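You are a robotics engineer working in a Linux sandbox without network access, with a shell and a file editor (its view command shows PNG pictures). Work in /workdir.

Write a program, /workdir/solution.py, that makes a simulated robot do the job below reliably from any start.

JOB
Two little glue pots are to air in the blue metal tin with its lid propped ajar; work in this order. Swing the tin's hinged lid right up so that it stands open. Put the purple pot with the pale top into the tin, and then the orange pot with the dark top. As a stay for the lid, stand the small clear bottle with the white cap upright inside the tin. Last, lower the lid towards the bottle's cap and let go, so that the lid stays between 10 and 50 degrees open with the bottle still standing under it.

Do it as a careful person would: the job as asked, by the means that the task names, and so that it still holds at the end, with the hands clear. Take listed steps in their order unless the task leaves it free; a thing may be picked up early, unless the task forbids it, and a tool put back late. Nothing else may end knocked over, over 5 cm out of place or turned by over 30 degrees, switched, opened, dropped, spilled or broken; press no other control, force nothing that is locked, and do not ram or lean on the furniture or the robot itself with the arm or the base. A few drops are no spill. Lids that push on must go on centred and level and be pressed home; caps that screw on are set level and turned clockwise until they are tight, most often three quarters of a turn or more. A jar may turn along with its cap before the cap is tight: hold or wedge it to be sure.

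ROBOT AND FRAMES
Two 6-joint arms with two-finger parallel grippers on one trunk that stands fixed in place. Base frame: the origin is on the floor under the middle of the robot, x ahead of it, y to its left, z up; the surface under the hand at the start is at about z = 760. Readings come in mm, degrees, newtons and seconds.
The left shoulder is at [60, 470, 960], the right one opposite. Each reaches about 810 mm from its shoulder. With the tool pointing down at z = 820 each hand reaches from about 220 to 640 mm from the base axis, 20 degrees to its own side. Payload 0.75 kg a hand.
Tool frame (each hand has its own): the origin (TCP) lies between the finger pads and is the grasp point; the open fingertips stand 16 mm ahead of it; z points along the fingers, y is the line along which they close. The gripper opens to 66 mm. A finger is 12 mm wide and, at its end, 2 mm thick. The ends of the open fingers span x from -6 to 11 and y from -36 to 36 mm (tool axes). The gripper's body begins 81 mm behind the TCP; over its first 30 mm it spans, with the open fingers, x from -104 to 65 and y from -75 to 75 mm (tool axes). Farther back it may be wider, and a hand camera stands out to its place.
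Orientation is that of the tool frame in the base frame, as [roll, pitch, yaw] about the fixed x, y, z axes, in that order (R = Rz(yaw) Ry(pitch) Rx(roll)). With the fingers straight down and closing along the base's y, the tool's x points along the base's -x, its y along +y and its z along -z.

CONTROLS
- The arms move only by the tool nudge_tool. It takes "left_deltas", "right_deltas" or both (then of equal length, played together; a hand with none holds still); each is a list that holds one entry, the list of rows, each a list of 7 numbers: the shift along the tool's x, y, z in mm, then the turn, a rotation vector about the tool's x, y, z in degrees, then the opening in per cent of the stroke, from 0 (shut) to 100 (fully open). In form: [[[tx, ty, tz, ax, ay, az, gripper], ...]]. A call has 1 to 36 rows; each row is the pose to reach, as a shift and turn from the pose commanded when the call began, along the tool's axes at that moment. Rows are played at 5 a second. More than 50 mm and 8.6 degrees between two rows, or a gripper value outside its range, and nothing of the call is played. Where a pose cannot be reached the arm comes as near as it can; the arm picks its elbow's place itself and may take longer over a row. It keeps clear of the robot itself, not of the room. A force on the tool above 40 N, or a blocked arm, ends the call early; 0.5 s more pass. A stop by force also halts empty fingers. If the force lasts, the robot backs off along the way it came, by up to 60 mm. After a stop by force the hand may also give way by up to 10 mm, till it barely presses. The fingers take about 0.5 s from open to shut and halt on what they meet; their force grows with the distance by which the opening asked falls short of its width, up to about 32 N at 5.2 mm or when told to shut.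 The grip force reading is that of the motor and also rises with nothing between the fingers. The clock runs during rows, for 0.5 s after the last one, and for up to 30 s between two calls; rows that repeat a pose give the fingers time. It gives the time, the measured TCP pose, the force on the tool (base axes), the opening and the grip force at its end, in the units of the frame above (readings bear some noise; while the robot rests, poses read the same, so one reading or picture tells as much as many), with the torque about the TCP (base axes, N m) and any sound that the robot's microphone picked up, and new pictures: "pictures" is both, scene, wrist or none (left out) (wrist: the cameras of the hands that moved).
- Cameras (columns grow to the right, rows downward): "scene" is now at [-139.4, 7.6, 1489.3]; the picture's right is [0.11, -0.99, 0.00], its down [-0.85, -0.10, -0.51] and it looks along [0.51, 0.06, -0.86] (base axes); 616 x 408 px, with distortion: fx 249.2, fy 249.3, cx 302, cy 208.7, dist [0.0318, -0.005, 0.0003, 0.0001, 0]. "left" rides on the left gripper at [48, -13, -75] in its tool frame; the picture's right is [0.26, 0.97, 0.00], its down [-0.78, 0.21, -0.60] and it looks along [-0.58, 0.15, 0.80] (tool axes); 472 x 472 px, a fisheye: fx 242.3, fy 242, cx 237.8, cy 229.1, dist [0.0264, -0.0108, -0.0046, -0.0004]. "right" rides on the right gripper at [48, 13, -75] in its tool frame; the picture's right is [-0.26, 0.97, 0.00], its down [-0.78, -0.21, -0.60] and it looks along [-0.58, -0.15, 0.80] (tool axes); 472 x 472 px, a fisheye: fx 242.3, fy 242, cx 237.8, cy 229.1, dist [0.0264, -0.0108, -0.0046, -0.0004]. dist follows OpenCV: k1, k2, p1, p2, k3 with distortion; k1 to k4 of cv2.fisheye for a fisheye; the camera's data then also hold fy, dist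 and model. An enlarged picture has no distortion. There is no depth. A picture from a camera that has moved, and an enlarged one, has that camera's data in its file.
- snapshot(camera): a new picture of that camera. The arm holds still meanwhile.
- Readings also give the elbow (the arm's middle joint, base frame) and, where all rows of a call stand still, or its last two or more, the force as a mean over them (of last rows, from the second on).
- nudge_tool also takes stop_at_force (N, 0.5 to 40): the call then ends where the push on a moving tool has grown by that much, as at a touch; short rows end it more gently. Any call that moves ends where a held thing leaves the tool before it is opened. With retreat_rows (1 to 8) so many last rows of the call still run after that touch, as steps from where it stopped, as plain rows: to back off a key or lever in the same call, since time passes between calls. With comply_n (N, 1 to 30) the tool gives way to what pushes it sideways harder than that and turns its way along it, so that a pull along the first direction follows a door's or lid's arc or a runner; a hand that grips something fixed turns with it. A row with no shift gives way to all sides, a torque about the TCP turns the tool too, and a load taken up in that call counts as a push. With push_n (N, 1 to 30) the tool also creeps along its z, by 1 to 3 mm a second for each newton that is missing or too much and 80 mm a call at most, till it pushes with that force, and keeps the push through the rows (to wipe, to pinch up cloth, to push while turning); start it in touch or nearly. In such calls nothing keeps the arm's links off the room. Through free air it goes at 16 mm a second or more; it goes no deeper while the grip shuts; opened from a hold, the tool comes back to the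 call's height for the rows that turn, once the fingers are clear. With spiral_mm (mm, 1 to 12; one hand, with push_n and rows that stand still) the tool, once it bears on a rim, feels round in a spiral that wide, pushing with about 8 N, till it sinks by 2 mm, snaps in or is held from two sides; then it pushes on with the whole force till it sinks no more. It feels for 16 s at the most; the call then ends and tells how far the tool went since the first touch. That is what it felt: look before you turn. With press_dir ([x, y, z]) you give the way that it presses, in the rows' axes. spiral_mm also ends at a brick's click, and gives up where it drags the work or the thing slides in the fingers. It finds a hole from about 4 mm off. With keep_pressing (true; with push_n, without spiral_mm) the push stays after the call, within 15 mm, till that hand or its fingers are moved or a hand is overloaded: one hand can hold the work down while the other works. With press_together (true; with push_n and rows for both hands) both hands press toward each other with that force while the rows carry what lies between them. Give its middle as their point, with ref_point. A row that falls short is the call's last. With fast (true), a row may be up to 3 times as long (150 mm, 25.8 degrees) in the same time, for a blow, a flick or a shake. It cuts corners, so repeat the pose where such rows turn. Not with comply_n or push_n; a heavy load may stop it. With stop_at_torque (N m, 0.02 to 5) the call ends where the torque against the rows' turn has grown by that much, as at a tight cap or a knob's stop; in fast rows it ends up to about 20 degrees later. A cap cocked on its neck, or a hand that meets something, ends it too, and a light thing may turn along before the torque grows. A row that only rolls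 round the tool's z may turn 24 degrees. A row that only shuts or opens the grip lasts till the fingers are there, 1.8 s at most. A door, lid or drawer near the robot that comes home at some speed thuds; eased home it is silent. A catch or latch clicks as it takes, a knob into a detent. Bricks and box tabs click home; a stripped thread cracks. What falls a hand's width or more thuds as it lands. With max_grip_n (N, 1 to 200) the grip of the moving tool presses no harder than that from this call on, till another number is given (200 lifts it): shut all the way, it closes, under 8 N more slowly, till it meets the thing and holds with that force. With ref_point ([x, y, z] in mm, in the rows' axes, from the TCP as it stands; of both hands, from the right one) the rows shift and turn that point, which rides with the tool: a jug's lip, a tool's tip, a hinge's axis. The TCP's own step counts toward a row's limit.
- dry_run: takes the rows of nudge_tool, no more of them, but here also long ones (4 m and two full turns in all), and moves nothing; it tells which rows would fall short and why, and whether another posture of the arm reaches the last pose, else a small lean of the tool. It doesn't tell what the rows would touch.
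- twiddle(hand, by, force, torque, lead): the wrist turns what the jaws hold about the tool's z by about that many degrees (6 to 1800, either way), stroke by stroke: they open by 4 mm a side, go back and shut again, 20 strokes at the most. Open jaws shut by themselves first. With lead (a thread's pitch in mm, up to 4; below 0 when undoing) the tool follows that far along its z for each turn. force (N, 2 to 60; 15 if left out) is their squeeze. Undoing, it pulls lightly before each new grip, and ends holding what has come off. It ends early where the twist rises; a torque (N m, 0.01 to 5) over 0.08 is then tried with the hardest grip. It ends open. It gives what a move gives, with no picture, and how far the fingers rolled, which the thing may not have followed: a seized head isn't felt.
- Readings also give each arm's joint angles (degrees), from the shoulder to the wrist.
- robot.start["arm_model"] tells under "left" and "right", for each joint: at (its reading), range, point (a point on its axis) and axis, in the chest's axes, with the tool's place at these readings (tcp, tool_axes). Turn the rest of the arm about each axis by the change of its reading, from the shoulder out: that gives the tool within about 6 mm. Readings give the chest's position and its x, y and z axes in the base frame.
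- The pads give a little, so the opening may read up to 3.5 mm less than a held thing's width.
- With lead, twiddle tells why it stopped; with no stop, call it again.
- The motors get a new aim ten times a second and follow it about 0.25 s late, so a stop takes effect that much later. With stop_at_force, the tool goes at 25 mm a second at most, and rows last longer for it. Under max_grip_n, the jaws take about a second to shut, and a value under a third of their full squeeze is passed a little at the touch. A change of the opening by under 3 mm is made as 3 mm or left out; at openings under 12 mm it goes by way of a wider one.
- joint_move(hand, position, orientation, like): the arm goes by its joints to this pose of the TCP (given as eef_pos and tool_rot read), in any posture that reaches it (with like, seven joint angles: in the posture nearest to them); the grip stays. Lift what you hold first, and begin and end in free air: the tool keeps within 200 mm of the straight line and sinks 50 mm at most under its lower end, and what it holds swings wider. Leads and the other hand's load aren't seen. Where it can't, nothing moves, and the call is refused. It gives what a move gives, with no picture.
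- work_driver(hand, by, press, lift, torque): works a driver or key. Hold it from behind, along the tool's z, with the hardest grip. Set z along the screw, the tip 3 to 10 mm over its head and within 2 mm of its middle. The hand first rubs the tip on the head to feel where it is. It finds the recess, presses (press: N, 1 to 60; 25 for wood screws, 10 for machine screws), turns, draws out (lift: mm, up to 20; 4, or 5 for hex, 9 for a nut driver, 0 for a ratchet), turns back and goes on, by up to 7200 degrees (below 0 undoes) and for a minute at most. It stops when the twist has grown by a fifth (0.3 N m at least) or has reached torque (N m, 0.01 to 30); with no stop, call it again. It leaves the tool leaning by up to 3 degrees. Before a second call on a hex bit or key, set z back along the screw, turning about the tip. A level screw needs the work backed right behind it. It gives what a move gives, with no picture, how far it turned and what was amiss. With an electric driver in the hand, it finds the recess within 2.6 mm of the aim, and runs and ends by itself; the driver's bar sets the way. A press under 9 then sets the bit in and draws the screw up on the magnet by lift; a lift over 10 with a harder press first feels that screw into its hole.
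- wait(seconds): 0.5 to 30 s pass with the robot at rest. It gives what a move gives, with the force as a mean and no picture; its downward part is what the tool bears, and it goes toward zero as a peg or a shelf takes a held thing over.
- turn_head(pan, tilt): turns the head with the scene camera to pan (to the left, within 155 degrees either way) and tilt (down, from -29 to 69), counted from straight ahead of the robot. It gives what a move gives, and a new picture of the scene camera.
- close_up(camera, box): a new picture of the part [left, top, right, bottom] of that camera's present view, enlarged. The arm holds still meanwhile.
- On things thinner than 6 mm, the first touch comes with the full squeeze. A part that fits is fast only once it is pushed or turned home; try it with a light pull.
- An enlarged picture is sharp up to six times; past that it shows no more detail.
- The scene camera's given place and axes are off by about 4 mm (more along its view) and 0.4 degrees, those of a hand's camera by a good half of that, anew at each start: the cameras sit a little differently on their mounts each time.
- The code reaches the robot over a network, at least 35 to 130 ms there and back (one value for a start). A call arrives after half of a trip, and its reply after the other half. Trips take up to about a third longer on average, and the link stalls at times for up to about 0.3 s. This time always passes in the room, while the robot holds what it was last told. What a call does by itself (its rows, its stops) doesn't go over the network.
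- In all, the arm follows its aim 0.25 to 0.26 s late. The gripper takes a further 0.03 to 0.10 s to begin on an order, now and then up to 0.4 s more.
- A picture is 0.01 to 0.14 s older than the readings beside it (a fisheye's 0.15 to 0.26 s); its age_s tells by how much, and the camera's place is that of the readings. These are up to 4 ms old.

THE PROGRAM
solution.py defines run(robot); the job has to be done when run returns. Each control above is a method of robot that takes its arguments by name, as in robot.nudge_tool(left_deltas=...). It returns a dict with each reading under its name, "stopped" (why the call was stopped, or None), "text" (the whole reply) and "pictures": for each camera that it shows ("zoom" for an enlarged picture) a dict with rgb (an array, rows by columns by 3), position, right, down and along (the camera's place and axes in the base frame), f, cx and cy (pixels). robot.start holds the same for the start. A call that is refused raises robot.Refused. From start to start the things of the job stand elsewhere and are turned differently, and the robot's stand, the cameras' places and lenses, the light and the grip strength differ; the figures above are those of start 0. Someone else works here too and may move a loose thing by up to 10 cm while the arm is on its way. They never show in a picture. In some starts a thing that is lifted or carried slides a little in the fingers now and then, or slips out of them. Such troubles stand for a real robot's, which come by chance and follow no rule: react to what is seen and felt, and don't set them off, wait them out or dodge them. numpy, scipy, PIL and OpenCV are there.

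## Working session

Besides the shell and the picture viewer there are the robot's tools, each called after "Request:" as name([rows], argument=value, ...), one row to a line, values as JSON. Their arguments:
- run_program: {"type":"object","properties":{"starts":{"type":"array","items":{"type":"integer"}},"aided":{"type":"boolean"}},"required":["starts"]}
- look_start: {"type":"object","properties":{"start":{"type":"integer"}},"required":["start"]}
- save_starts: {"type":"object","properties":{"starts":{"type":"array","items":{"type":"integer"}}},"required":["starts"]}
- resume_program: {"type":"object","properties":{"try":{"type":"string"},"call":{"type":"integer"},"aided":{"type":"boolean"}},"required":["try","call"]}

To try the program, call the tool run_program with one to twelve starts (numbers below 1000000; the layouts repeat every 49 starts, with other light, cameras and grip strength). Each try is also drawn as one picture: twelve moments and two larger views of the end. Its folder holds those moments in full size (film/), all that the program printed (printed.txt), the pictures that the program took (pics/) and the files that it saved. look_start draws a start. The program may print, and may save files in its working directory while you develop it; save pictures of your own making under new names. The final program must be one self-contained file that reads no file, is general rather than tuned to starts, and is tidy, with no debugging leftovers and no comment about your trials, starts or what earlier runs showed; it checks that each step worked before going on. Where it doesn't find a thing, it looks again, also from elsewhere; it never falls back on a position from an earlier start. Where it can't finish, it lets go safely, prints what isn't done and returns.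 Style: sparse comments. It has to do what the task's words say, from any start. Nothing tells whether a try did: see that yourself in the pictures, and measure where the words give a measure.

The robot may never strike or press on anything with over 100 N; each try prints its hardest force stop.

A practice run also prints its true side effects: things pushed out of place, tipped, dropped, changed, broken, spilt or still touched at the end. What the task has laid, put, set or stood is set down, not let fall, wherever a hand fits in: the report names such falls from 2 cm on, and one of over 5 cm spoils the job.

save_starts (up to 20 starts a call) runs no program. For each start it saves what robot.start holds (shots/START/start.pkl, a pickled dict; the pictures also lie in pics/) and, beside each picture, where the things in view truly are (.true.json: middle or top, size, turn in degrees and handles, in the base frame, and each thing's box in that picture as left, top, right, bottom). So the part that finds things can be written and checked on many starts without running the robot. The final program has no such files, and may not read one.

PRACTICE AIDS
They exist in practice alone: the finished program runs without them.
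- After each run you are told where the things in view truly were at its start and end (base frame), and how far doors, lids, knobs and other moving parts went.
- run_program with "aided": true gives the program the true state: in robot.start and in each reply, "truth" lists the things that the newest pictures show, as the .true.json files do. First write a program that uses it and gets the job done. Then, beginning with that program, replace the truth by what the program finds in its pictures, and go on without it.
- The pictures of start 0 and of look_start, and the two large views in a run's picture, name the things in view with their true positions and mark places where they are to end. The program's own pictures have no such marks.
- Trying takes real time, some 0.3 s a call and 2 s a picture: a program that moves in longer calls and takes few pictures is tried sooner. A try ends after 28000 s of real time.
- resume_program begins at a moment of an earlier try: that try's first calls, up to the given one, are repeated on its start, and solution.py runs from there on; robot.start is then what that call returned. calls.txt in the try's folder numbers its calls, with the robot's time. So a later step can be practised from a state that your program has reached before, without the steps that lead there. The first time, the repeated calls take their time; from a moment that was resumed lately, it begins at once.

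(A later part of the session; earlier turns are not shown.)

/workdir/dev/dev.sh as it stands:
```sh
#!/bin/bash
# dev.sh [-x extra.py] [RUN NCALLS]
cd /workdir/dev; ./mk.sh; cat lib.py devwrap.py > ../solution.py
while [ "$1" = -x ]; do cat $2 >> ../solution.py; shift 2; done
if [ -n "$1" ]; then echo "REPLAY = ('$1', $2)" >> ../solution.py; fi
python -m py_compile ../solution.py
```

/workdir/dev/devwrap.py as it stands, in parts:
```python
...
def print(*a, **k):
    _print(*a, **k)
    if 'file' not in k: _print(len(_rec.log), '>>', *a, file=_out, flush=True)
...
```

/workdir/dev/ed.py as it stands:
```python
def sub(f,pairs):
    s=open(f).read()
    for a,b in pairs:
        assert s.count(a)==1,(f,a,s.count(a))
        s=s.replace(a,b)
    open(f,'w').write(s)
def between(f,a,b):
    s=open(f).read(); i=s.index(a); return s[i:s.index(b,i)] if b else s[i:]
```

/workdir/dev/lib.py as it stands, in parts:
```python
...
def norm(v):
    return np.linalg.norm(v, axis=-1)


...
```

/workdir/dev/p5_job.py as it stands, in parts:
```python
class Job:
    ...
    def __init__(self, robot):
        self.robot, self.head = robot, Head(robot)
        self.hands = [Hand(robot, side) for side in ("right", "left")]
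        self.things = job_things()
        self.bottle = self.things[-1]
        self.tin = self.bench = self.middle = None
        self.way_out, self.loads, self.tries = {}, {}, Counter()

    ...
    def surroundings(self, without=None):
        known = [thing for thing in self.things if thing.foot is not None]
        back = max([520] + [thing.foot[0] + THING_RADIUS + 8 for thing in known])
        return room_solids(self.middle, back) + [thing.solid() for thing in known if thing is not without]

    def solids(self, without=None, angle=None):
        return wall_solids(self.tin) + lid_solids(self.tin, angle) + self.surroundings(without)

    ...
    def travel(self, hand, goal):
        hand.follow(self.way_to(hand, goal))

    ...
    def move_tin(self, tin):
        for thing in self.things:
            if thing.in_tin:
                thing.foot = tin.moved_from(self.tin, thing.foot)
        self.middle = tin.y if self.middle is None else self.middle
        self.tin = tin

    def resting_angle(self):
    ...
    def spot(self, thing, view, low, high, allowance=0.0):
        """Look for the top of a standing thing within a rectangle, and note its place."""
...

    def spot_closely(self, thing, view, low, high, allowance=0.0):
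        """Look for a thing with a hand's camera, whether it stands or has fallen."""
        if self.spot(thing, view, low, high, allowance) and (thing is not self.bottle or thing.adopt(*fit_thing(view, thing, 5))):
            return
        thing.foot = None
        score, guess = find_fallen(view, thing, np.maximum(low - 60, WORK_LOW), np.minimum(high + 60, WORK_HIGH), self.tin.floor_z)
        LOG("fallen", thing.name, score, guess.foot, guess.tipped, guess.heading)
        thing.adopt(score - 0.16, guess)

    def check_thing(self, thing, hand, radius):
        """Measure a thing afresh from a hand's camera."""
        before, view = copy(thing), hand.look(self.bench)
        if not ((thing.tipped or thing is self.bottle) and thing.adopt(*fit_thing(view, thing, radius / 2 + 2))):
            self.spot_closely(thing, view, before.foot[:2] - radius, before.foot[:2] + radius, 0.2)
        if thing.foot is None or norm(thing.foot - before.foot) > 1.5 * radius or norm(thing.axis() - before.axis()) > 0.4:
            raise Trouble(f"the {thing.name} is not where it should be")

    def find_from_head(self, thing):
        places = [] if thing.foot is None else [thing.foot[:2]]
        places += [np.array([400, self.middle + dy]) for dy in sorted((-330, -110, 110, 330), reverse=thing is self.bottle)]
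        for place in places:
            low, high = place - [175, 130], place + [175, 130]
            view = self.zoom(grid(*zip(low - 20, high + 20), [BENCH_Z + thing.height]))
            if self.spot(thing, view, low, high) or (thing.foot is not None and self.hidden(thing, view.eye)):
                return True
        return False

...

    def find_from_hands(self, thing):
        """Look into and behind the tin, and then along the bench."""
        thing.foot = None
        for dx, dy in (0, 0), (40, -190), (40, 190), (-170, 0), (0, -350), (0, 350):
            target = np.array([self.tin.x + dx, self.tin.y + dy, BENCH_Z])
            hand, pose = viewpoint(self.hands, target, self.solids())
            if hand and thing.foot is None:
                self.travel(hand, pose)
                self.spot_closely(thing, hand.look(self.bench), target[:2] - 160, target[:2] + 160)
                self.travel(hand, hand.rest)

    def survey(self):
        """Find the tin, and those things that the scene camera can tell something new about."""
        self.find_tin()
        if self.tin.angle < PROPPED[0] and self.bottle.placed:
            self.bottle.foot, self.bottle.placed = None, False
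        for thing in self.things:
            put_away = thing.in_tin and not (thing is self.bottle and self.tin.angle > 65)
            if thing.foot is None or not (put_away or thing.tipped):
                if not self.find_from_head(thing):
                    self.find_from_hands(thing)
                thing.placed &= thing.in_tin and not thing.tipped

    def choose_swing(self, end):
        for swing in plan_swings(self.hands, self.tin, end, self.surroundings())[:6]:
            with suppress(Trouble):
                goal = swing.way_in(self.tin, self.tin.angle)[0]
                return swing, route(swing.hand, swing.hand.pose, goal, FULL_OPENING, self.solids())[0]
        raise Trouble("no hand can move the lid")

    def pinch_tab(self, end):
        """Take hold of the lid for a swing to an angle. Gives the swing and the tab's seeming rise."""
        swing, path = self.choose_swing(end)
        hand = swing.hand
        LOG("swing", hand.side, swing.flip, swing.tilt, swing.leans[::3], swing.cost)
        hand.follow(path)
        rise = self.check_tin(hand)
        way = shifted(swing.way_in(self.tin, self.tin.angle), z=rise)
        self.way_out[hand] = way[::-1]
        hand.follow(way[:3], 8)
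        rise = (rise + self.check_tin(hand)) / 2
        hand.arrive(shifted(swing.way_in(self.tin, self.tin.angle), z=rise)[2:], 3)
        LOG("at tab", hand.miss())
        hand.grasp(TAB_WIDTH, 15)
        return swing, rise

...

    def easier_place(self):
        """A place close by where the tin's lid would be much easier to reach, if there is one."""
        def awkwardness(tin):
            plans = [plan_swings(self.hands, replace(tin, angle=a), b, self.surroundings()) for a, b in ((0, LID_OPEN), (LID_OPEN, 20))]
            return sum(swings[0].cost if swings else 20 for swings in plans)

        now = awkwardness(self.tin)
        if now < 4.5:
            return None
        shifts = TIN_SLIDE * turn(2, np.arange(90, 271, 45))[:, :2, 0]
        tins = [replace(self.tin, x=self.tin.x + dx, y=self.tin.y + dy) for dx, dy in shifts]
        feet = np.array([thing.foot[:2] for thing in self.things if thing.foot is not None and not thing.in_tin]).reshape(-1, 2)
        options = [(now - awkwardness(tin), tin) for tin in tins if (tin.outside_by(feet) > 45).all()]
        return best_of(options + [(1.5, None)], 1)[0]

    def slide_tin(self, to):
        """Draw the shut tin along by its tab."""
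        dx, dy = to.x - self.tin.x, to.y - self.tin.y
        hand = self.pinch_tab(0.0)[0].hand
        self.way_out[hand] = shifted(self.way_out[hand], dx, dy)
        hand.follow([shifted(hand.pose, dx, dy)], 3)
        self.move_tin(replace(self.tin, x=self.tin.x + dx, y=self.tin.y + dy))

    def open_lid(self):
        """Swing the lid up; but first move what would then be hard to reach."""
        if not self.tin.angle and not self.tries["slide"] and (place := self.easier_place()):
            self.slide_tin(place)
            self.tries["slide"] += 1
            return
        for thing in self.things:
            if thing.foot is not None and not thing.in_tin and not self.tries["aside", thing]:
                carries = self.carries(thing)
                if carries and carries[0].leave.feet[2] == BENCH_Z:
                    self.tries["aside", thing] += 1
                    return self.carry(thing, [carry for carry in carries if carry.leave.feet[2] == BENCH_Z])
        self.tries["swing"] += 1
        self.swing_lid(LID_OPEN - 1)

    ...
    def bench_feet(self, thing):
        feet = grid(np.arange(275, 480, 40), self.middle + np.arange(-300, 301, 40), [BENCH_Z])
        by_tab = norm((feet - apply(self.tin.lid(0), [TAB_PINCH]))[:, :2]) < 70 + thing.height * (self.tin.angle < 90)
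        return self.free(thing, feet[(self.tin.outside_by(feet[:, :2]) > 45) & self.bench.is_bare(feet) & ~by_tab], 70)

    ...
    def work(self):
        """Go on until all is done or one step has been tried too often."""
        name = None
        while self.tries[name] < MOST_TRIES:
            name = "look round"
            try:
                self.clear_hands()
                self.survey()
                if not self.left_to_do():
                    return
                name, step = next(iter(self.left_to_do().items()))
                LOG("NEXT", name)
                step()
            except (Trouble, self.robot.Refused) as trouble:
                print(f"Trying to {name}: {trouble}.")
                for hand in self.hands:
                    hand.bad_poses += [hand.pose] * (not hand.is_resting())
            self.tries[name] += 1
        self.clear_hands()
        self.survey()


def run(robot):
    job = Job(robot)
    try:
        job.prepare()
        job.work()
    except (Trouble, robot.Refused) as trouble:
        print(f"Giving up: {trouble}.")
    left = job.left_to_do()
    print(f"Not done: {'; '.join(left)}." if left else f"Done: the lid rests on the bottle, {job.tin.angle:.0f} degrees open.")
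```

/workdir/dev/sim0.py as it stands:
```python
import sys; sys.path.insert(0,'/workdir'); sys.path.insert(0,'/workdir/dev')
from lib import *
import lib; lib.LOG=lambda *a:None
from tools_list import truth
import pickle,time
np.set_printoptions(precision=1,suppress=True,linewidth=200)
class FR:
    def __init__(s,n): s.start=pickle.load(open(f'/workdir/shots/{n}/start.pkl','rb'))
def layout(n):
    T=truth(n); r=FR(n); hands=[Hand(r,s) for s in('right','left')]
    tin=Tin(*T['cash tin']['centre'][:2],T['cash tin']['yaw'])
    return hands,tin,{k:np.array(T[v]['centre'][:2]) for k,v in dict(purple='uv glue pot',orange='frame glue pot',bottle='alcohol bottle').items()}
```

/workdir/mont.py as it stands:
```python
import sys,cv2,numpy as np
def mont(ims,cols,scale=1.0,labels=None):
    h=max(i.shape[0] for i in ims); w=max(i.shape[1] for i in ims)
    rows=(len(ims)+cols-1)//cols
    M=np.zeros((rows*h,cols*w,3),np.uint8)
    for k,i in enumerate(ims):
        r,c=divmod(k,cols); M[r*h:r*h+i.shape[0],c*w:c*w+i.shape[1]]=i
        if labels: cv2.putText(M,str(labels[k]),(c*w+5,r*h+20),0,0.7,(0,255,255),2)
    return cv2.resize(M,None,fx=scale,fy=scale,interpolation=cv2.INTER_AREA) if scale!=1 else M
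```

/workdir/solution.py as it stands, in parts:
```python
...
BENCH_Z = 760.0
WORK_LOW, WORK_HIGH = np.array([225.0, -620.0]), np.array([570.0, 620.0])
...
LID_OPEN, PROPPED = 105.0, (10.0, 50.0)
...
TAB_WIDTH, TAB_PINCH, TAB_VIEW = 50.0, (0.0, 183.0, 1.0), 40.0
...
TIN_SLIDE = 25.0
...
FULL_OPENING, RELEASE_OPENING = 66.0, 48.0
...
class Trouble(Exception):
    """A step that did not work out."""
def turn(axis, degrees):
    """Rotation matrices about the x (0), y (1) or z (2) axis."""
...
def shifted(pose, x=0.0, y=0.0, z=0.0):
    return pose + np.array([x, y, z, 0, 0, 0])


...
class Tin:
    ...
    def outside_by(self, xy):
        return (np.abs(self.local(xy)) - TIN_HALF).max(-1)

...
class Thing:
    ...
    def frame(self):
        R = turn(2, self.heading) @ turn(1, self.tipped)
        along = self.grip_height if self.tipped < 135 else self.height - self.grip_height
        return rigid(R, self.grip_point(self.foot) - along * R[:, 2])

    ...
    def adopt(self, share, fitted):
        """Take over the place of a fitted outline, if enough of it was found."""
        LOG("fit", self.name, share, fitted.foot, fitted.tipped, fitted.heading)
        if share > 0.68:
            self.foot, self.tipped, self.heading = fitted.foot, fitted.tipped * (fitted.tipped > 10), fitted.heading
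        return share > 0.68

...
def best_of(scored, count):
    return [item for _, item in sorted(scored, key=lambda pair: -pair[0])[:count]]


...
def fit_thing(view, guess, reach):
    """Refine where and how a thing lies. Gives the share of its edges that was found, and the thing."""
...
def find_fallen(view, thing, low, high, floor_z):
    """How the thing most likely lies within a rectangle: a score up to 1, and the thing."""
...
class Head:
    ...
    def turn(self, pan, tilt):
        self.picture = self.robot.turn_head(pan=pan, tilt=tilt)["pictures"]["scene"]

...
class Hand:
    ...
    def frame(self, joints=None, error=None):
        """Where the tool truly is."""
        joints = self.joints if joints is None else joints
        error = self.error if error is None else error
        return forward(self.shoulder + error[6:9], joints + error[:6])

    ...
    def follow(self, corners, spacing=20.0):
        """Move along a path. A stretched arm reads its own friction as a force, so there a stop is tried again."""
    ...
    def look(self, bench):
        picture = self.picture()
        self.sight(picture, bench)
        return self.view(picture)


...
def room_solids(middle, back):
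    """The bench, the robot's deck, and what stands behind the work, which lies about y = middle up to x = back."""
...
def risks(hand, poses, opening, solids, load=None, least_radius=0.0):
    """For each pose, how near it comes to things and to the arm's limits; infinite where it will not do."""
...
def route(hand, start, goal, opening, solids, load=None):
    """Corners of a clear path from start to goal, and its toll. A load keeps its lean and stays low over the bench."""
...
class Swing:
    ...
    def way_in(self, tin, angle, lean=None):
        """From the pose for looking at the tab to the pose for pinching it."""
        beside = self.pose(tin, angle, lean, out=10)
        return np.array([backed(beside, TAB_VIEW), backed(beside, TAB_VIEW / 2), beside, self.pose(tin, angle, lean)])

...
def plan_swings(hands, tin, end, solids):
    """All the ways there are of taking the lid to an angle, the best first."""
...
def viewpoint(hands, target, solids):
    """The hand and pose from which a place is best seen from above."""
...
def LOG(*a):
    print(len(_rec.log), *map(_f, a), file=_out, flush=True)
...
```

```bash
cd /workdir/dev && cat > h14.py <<'E'
import glob,re,numpy as np,sys
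# when do things get moved by someone else?
for f in sorted(glob.glob('/workdir/runs/0[12]*/log.txt')):
    last={}; nxt=None; first=None
    for l in open(f):
        if 'NEXT' in l:
            nxt=l.strip()
            first=first or int(l.split()[0])
        m=re.match(r'(\d+)\s+T (cash tin|uv glue pot|frame glue pot|alcohol bottle) \[(\S+), (\S+), (\S+)\]',l)
        if m:
            p=np.array([float(x) for x in m.groups()[2:]]); n=m.group(2)
            if n in last and abs(p[2]-last[n][2])<1.5 and np.linalg.norm(p-last[n])>35 and p[2]<815:
                if n=='cash tin' or not (nxt and False): print(f.split('/')[-2],m.group(1),'first',first,n,last[n],p,'|',nxt)
            last[n]=p
E
python h14.py | grep "cash tin" | cut -c1-170
```

```text
013_start3 46 first None cash tin [428. -89. 795.] [365. -91. 795.] | None
019_start209 72 first 46 cash tin [452. -57. 795.] [ 421. -116.  795.] | 63 NEXT put the purple pot into the tin
020_start215 47 first None cash tin [451. -57. 795.] [410. -10. 795.] | None
020_start219 69 first None cash tin [423. -24. 795.] [365.  54. 795.] | None
020_start228 45 first None cash tin [ 429. -184.  795.] [ 422. -242.  795.] | None
022_start239 62 first 44 cash tin [ 445. -108.  795.] [482. -57. 795.] | 61 NEXT open the lid
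022_start240 46 first 45 cash tin [420. -66. 795.] [489. -70. 795.] | 45 NEXT open the lid
022_start241 69 first 45 cash tin [ 454. -106.  795.] [497. -45. 795.] | 66 NEXT open the lid
```

```bash
cd /workdir/runs && grep -v "  T " 022_start240/log.txt | cut -c1-220 | head -70
```

```text
41 scene tin Tin(420.1,-69.5,55.0,0.0) 0.99
42 spot purple pot 0.43 [ 340.1 -333.4  760. ] False
43 spot purple pot 0.97 [ 325.2 -249.6  764. ] False
44 spot orange pot 0.99 [ 339.5 -333.3  760. ] False
45 spot bottle 0.99 [398.7 134.1 760. ] False
45 NEXT open the lid
45 swing right 1 -0.00 [0.] 3.02
47 wrist tin Tin(420.1,-69.5,55.0,-0.0) 0.03 all=0.08
47 >> Trying to open the lid: the tin is not where it was.
50 scene tin Tin(413.7,-67.8,55.0,64.7) 0.36
51 scene tin Tin(489.5,-74.2,55.1,0.0) 0.96
52 spot purple pot 0.91 [ 327.8 -250.9  760. ] False
53 spot orange pot 0.99 [ 339.5 -333.3  760. ] False
54 spot bottle 0.99 [398.8 134.2 760. ] False
54 NEXT open the lid
54 swing right -1 8.00 [-20.] 8.61
57 wrist tin Tin(487.4,-73.9,54.9,-0.0) -0.48 all=1.00
59 wrist tin Tin(487.3,-74.0,54.9,-0.0) -0.63 all=1.00
60 at tab [-0.3  0.2  1.6]
68 scene tin Tin(488.1,-94.8,54.3,0.0) 1.04
69 spot purple pot 0.93 [ 327.8 -251.   760. ] False
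70 spot orange pot 0.99 [ 339.5 -333.3  760. ] False
71 spot bottle 0.99 [398.8 134.2 760. ] False
71 NEXT open the lid
71 swing right -1 8.00 [-12. -16. -20. -28. -40. -52. -68. -84.] 4.18
74 wrist tin Tin(485.6,-94.6,54.2,-0.0) -0.65 all=0.97
76 wrist tin Tin(485.7,-94.4,54.2,-0.0) -0.99 all=0.98
77 at tab [-0.7  0.3  1. ]
81 lid 104.00 [ 0.2 -0.2 -2.6] 49.50
87 scene tin Tin(481.9,-94.1,53.7,105.0) 0.88
88 spot purple pot 0.92 [ 327.8 -251.   760. ] False
89 spot orange pot 0.99 [ 339.5 -333.3  760. ] False
90 spot bottle 0.99 [398.8 134.2 760. ] False
90 NEXT put the purple pot into the tin
90 carry purple pot right 3.47 [ 330.7 -249.3  780.5   30.     0.     0. ] [ 471.8 -112.3  784.5    0.     0.     0. ] 3 879.09
92 spot purple pot 0.94 [ 327.2 -251.1  760. ] False
94 spot purple pot 0.96 [ 327.1 -250.8  760. ] False
95 at thing [-0.1 -0.4  0.2]
96 width 32.10
99 wrist tin Tin(480.5,-91.1,53.5,105.0) 1.14 all=1.00
101 at floor [-0.4 -0.3 -0.8] 32.10
105 spot purple pot 0.96 [ 467.7 -109.5  764. ] False
109 scene tin Tin(481.8,-94.1,53.6,105.0) 0.87
110 spot orange pot 0.99 [ 339.5 -333.3  760. ] False
111 spot bottle 0.99 [398.8 134.2 760. ] False
111 NEXT put the orange pot into the tin
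111 carry orange pot right 4.42 [ 341.8 -331.   780.5   45.     0.     0. ] [ 457.9 -156.3  784.5   60.     0.     0. ] 2 877.50
113 spot orange pot 0.98 [ 340.2 -333.9  760. ] False
115 spot orange pot 0.98 [ 339.5 -333.4  760. ] False
116 at thing [-0.3 -0.  -0.1]
117 width 32.40
120 DROP orange pot 1 15 45
122 >> Trying to put the orange pot into the tin: tipped.
125 scene tin Tin(481.8,-94.1,53.6,105.0) 0.86
131 fallen orange pot 0.49 [ 411.2 -251.7  760. ] 180.00 0.03
131 fit orange pot 0.33 [ 411.2 -251.7  760. ] 180.00 0.03
134 fallen orange pot 0.00 None 0.00 0.00
134 fit orange pot -0.16 None 0.00 0.00
137 fallen orange pot 0.00 None 0.00 0.00
137 fit orange pot -0.16 None 0.00 0.00
140 fallen orange pot 0.00 None 0.00 0.00
140 fit orange pot -0.16 None 0.00 0.00
144 spot orange pot 0.31 [ 383.5 -553.4  760. ] False
144 spot orange pot 0.27 [ 392.3 -585.1  760. ] False
144 spot orange pot 0.25 [ 411.7 -563.2  760. ] False
144 fallen orange pot 0.65 [ 437.5 -559.3  760. ] 90.00 91.40
144 fit orange pot 0.49 [ 437.5 -559.3  760. ] 90.00 91.40
147 fallen orange pot 0.47 [389.8 138.7 760. ] 90.00 337.37
147 fit orange pot 0.31 [389.8 138.7 760. ] 90.00 337.37
149 spot bottle 0.99 [398.8 134.2 760. ] False
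```

```bash
cd /workdir/dev && cat replay.py show.py; ls ../runs/022_start240 ../runs/022_start245; ls ../runs/022_start240/pics | sed -n 30,60p | tr '\n' ' '; grep "T frame\|T uv" ../runs/022_start240/log.txt | tail -5; grep -n "fallen" ../runs/022_start245/log.txt | head -8;  grep "T frame\|T uv" ../runs/022_start245/log.txt | tail -3
```

```text
from sim0 import *
from PIL import Image
from mont import mont
def replay(run,upto=None):
    """calibrated views of all pictures of a run: {call: (camera, view, truth, hand)}"""
    st,log=pickle.load(open(f'/workdir/runs/{run}/log.pkl','rb'))
    class R: start=st
    hands={s:Hand(R,s) for s in('right','left')}; head=Head(R); T={}; out={}
    tiles=[r['pictures']['zoom'] for n,k,r in log if n=='close_up'][:4]
    bench=BenchMap([View(t) for t in tiles]); pics={'right':[],'left':[]}; cal=False
    for i,(n,k,r) in enumerate(log[:upto],1):
        T=dict(T)
        for t in r.get('truth') or []: T[t['name']]=t
        if 'right_tool_rot' in r: last=r
        for cam,p in (r.get('pictures') or {}).items():
            cam=k.get('camera',cam)
            if cam in hands:
                h=hands[cam]; h.reading=last; h.sight(p,bench); pics[cam].append(p)
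                if len(pics[cam])==6: h.find_fingertips(pics[cam])
                if len(pics['left'])==6 and not cal:
                    cal=True; calibrate_scene(head,list(hands.values()),bench); bench=BenchMap([head.view(t) for t in tiles])
                if cal: out[i]=(cam,h.view(p),T,copy(h))
            elif cal: out[i]=(cam,head.view(p),T,None)
    return out
def draw(view,pts,col=(0,255,0),scale=2):
    im=cv2.resize(view.rgb.astype(np.uint8),None,fx=scale,fy=scale)
    for u,v in (view.project(pts)+.5)*scale-.5: cv2.circle(im,(int(round(np.clip(u,-99,9999))),int(round(np.clip(v,-99,9999)))),1,col,-1)
    return im
def crop(im,view,c,half,scale=2):
    u,v=((view.project(c))*scale).astype(int); im=np.pad(im,((half,half),(half,half),(0,0)))
    u=np.clip(u,0,im.shape[1]-2*half); v=np.clip(v,0,im.shape[0]-2*half)
    return im[v:v+2*half,u:u+2*half]
def save(ims,cols,labels=None,scale=1): Image.fromarray(mont(ims,cols,scale,labels)).save('/workdir/pics/m1.png')
import sys,pickle,numpy as np; sys.path.insert(0,'/workdir')
from mont import mont
from PIL import Image
# show.py run call call ... (call numbers as in log.txt; nearest earlier picture)
st,log=pickle.load(open(f'/workdir/runs/{sys.argv[1]}/log.pkl','rb'))
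ims=[];lab=[]
for a in sys.argv[2:]:
    i=int(a)-1
    while not log[i][2].get('pictures'): i-=1
    for k,p in log[i][2]['pictures'].items(): ims.append(np.asarray(p['rgb'],np.uint8)); lab.append(f'{i+1} {k}')
cols=min(len(ims),3 if max(i.shape[1] for i in ims)>500 else 4)
Image.fromarray(mont(ims,cols,min(1,1500/(cols*max(i.shape[1] for i in ims))),lab)).save('/workdir/pics/m1.png')
../runs/022_start240:
calls.txt
film
film.png
log.pkl
log.txt
pics
printed.txt
solution.py

../runs/022_start245:
calls.txt
film
film.png
log.pkl
log.txt
pics
printed.txt
solution.py
031_left.png 034_left.json 034_left.png 037_left.json 037_left.png 039_left.json 039_left.png 043_left.json 043_left.png 049_left.json 049_left.png 052_scene.json 052_scene.png 053_zoom.json 053_zoom.png 054_zoom.json 054_zoom.png 055_zoom.json 055_zoom.png 056_zoom.json 056_zoom.png 057_zoom.json 057_zoom.png 060_right.json 060_right.png 064_zoom.json 064_zoom.png 065_zoom.json 065_zoom.png 066_zoom.json 066_zoom.png 101   T uv glue pot [470.0, -106.0, 773.0]  0
118   T frame glue pot [343.0, -331.0, 824.0]  0
119   T frame glue pot [358.0, -308.0, 831.0]  0
120   T frame glue pot [365.0, -301.0, 848.0]  45
121   T frame glue pot [419.0, -242.0, 769.0]  180
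43:84 fallen purple pot 0.72 [ 298.  -262.4  760. ] 180.00 -5.26
45:87 fallen purple pot 0.00 None 0.00 0.00
47:90 fallen purple pot 0.00 None 0.00 0.00
49:94 fallen purple pot 0.53 [ 231.4 -108.1  760. ] 90.00 146.97
52:98 fallen purple pot 0.61 [ 380.4 -576.4  760. ] 90.00 158.05
54:101 fallen purple pot 0.60 [222.3 272.9 760. ] 0.00 -21.93
63:111 fallen purple pot 0.74 [ 297.4 -262.   760. ] 180.00 4.03
65:114 fallen purple pot 0.00 None 0.00 0.00
72   T uv glue pot [368.0, -200.0, 864.0]  0
73   T uv glue pot [361.0, -204.0, 885.0]  45
74   T uv glue pot [293.0, -261.0, 769.0]  180
```

```bash
cd /workdir/dev && python show.py 022_start240 131 134 137 140 144 147 125
```

```text
(no output)
```

View /workdir/pics/m1.png

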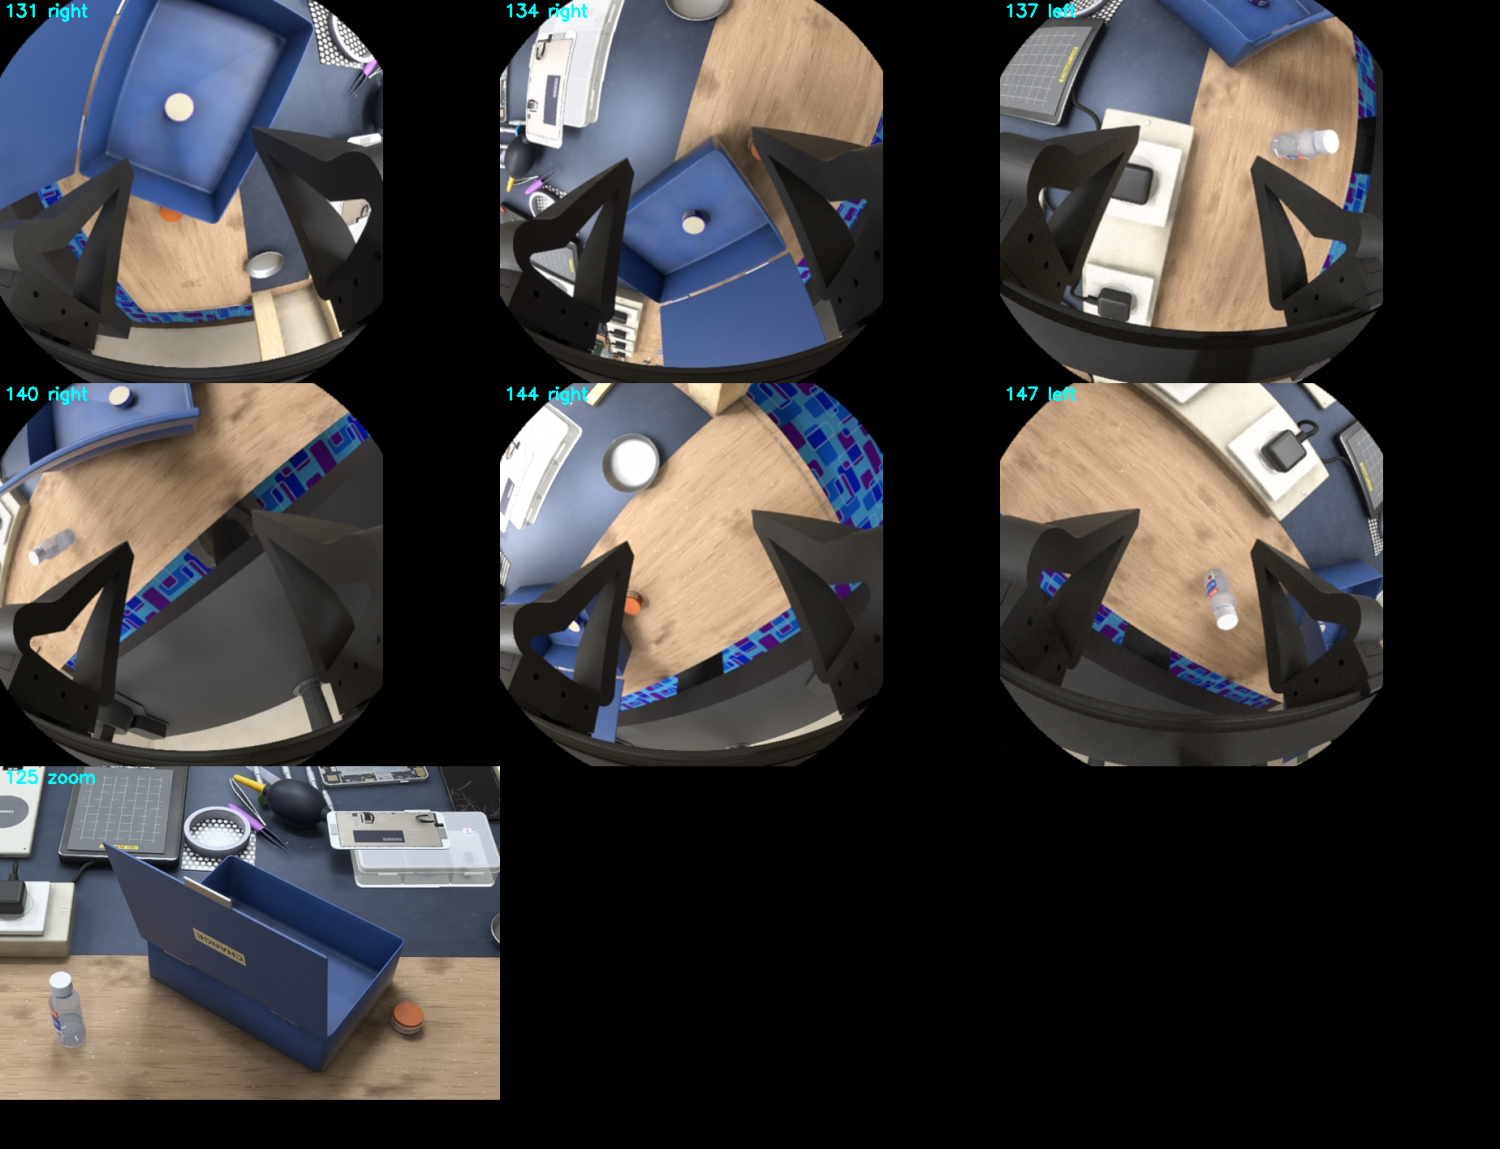

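```bash
cd /workdir/dev && cat > /tmp/e.py <<'E'
import sys; sys.path.insert(0,'/workdir/dev')
from ed import *
f='p5_job.py'
sub(f,[
("self.tin = self.bench = self.middle = None","self.tin = self.home = self.bench = None"),
("room_solids(self.middle, back)","room_solids(self.home.y, back)"),
("        self.middle = tin.y if self.middle is None else self.middle\n        self.tin = tin\n","        self.tin, self.home = tin, self.home or tin\n"),
("np.array([400, self.middle + dy])","np.array([400, self.home.y + dy])"),
("self.middle + np.arange(-300, 301, 40)","self.home.y + np.arange(-300, 301, 40)"),
(between(f,"    def spot_closely","    def check_thing"),
'''    def spot_closely(self, thing, view, low, high, allowance=0.0):
        """Look for a thing with a hand's camera, whether it stands or has fallen. Gives a place worth a closer look."""
        if self.spot(thing, view, low, high, allowance) and (thing is not self.bottle or thing.adopt(*fit_thing(view, thing, 5))):
            return None
        thing.foot = None
        score, guess = find_fallen(view, thing, np.maximum(low - 60, WORK_LOW), np.minimum(high + 60, WORK_HIGH), self.tin.floor_z)
        LOG("fallen", thing.name, score, guess.foot, guess.tipped, guess.heading)
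        return guess.foot if not thing.adopt(score - 0.16, guess) and score > 0.4 else None

'''),
(between(f,"    def find_from_hands","    def survey"),
'''    def find_from_hands(self, thing):
        """Look into and behind the tin, and then along the bench."""
        thing.foot = None
        for dx, dy in (0, 0), (40, -190), (40, 190), (-170, 0), (0, -350), (0, 350):
            target = np.array([self.tin.x + dx, self.tin.y + dy, BENCH_Z])
            for reach in 160, 20:
                if target is not None and thing.foot is None:
                    target = self.look_at(thing, target, reach)

    def look_at(self, thing, target, reach):
        hand, pose = viewpoint(self.hands, target, self.solids())
        if hand is None:
            return None
        self.travel(hand, pose)
        view = hand.look(self.bench)
        self.travel(hand, hand.rest)
        return self.spot_closely(thing, view, target[:2] - reach, target[:2] + reach)

'''),
(between(f,"    def choose_swing","        LOG(\"swing\""),
'''    def choose_swing(self, end, shift):
        for swing in plan_swings(self.hands, self.tin, end, self.surroundings())[:6]:
            if np.isfinite(risks(swing.hand, shifted(swing.pose(self.tin, end), *shift), TAB_WIDTH, self.surroundings())):
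                with suppress(Trouble):
                    goal = swing.way_in(self.tin, self.tin.angle)[0]
                    return swing, route(swing.hand, swing.hand.pose, goal, FULL_OPENING, self.solids())[0]
        raise Trouble("no hand can move the lid")

    def pinch_tab(self, end, shift=(0, 0)):
        """Take hold of the lid for a swing to an angle, or a shift. Gives the swing and the tab's seeming rise."""
        swing, path = self.choose_swing(end, shift)
        hand = swing.hand
'''),
(between(f,"    def easier_place","        for thing in self.things:\n            if thing.foot is not None and not thing.in_tin and not self.tries"),
'''    def easier_place(self):
        """A place close to the tin's first one where its lid would be much easier to reach, if there is one."""
        def awkwardness(place):
            tin = replace(self.tin, x=place[0], y=place[1])
            plans = [plan_swings(self.hands, replace(tin, angle=a), b, self.surroundings()) for a, b in ((0, LID_OPEN), (LID_OPEN, 20))]
            return sum(swings[0].cost if swings else 20 for swings in plans)

        def is_free(place):
            return (self.tin.outside_by(feet[:, None] - np.linspace(0, place - here, 5)[1:]) > 35).all()

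        here = np.array([self.tin.x, self.tin.y])
        now = awkwardness(here)
        if now < 4.5:
            return None
        feet = np.array([thing.foot[:2] for thing in self.things if thing.foot is not None and not thing.in_tin]).reshape(-1, 2)
        places = [self.home.x, self.home.y] + np.r_[[(0, 0)], TIN_SLIDE * turn(2, np.arange(90, 271, 45))[:, :2, 0]]
        options = [(now - awkwardness(place) - norm(place - here) / 50, place) for place in places if is_free(place)]
        return best_of(options + [(1.0, None)], 1)[0]

    def slide_tin(self, place):
        """Draw the shut tin along by its tab."""
        hand = self.pinch_tab(0.0, place - [self.tin.x, self.tin.y])[0].hand
        start = hand.pose
        try:
            hand.follow([shifted(start, *(place - [self.tin.x, self.tin.y]))], 3)
        finally:
            dx, dy, _ = hand.frame()[:3, 3] - start[:3]
            self.way_out[hand] = shifted(self.way_out[hand], dx, dy)
            self.move_tin(replace(self.tin, x=self.tin.x + dx, y=self.tin.y + dy))

    def open_lid(self):
        """Swing the lid up; but first move what would then be hard to reach."""
        if not self.tin.angle and self.tries["slide"] < 3 and (place := self.easier_place()) is not None:
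            self.tries["slide"] += 1
            LOG("slide", place)
            return self.slide_tin(place)
'''),
("            except (Trouble, self.robot.Refused) as trouble:\n                print(f\"Trying","            except (Trouble, ValueError, self.robot.Refused) as trouble:\n                print(f\"Trying"),
("    except (Trouble, robot.Refused) as trouble:\n        print(f\"Giving","    except (Trouble, ValueError, robot.Refused) as trouble:\n        print(f\"Giving"),
])
E
python /tmp/e.py && grep -n "middle" p5_job.py; ./dev.sh && tail -3 ../solution.py; cat sim0.py
```

```text
        _tb.print_exc(); _tb.print_exc(file=_out)
    _out.flush()
    _pickle.dump((robot.start, _rec.log), open('log.pkl', 'wb'))
import sys; sys.path.insert(0,'/workdir'); sys.path.insert(0,'/workdir/dev')
from lib import *
import lib; lib.LOG=lambda *a:None
from tools_list import truth
import pickle,time
np.set_printoptions(precision=1,suppress=True,linewidth=200)
class FR:
    def __init__(s,n): s.start=pickle.load(open(f'/workdir/shots/{n}/start.pkl','rb'))
def layout(n):
    T=truth(n); r=FR(n); hands=[Hand(r,s) for s in('right','left')]
    tin=Tin(*T['cash tin']['centre'][:2],T['cash tin']['yaw'])
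    return hands,tin,{k:np.array(T[v]['centre'][:2]) for k,v in dict(purple='uv glue pot',orange='frame glue pot',bottle='alcohol bottle').items()}
```

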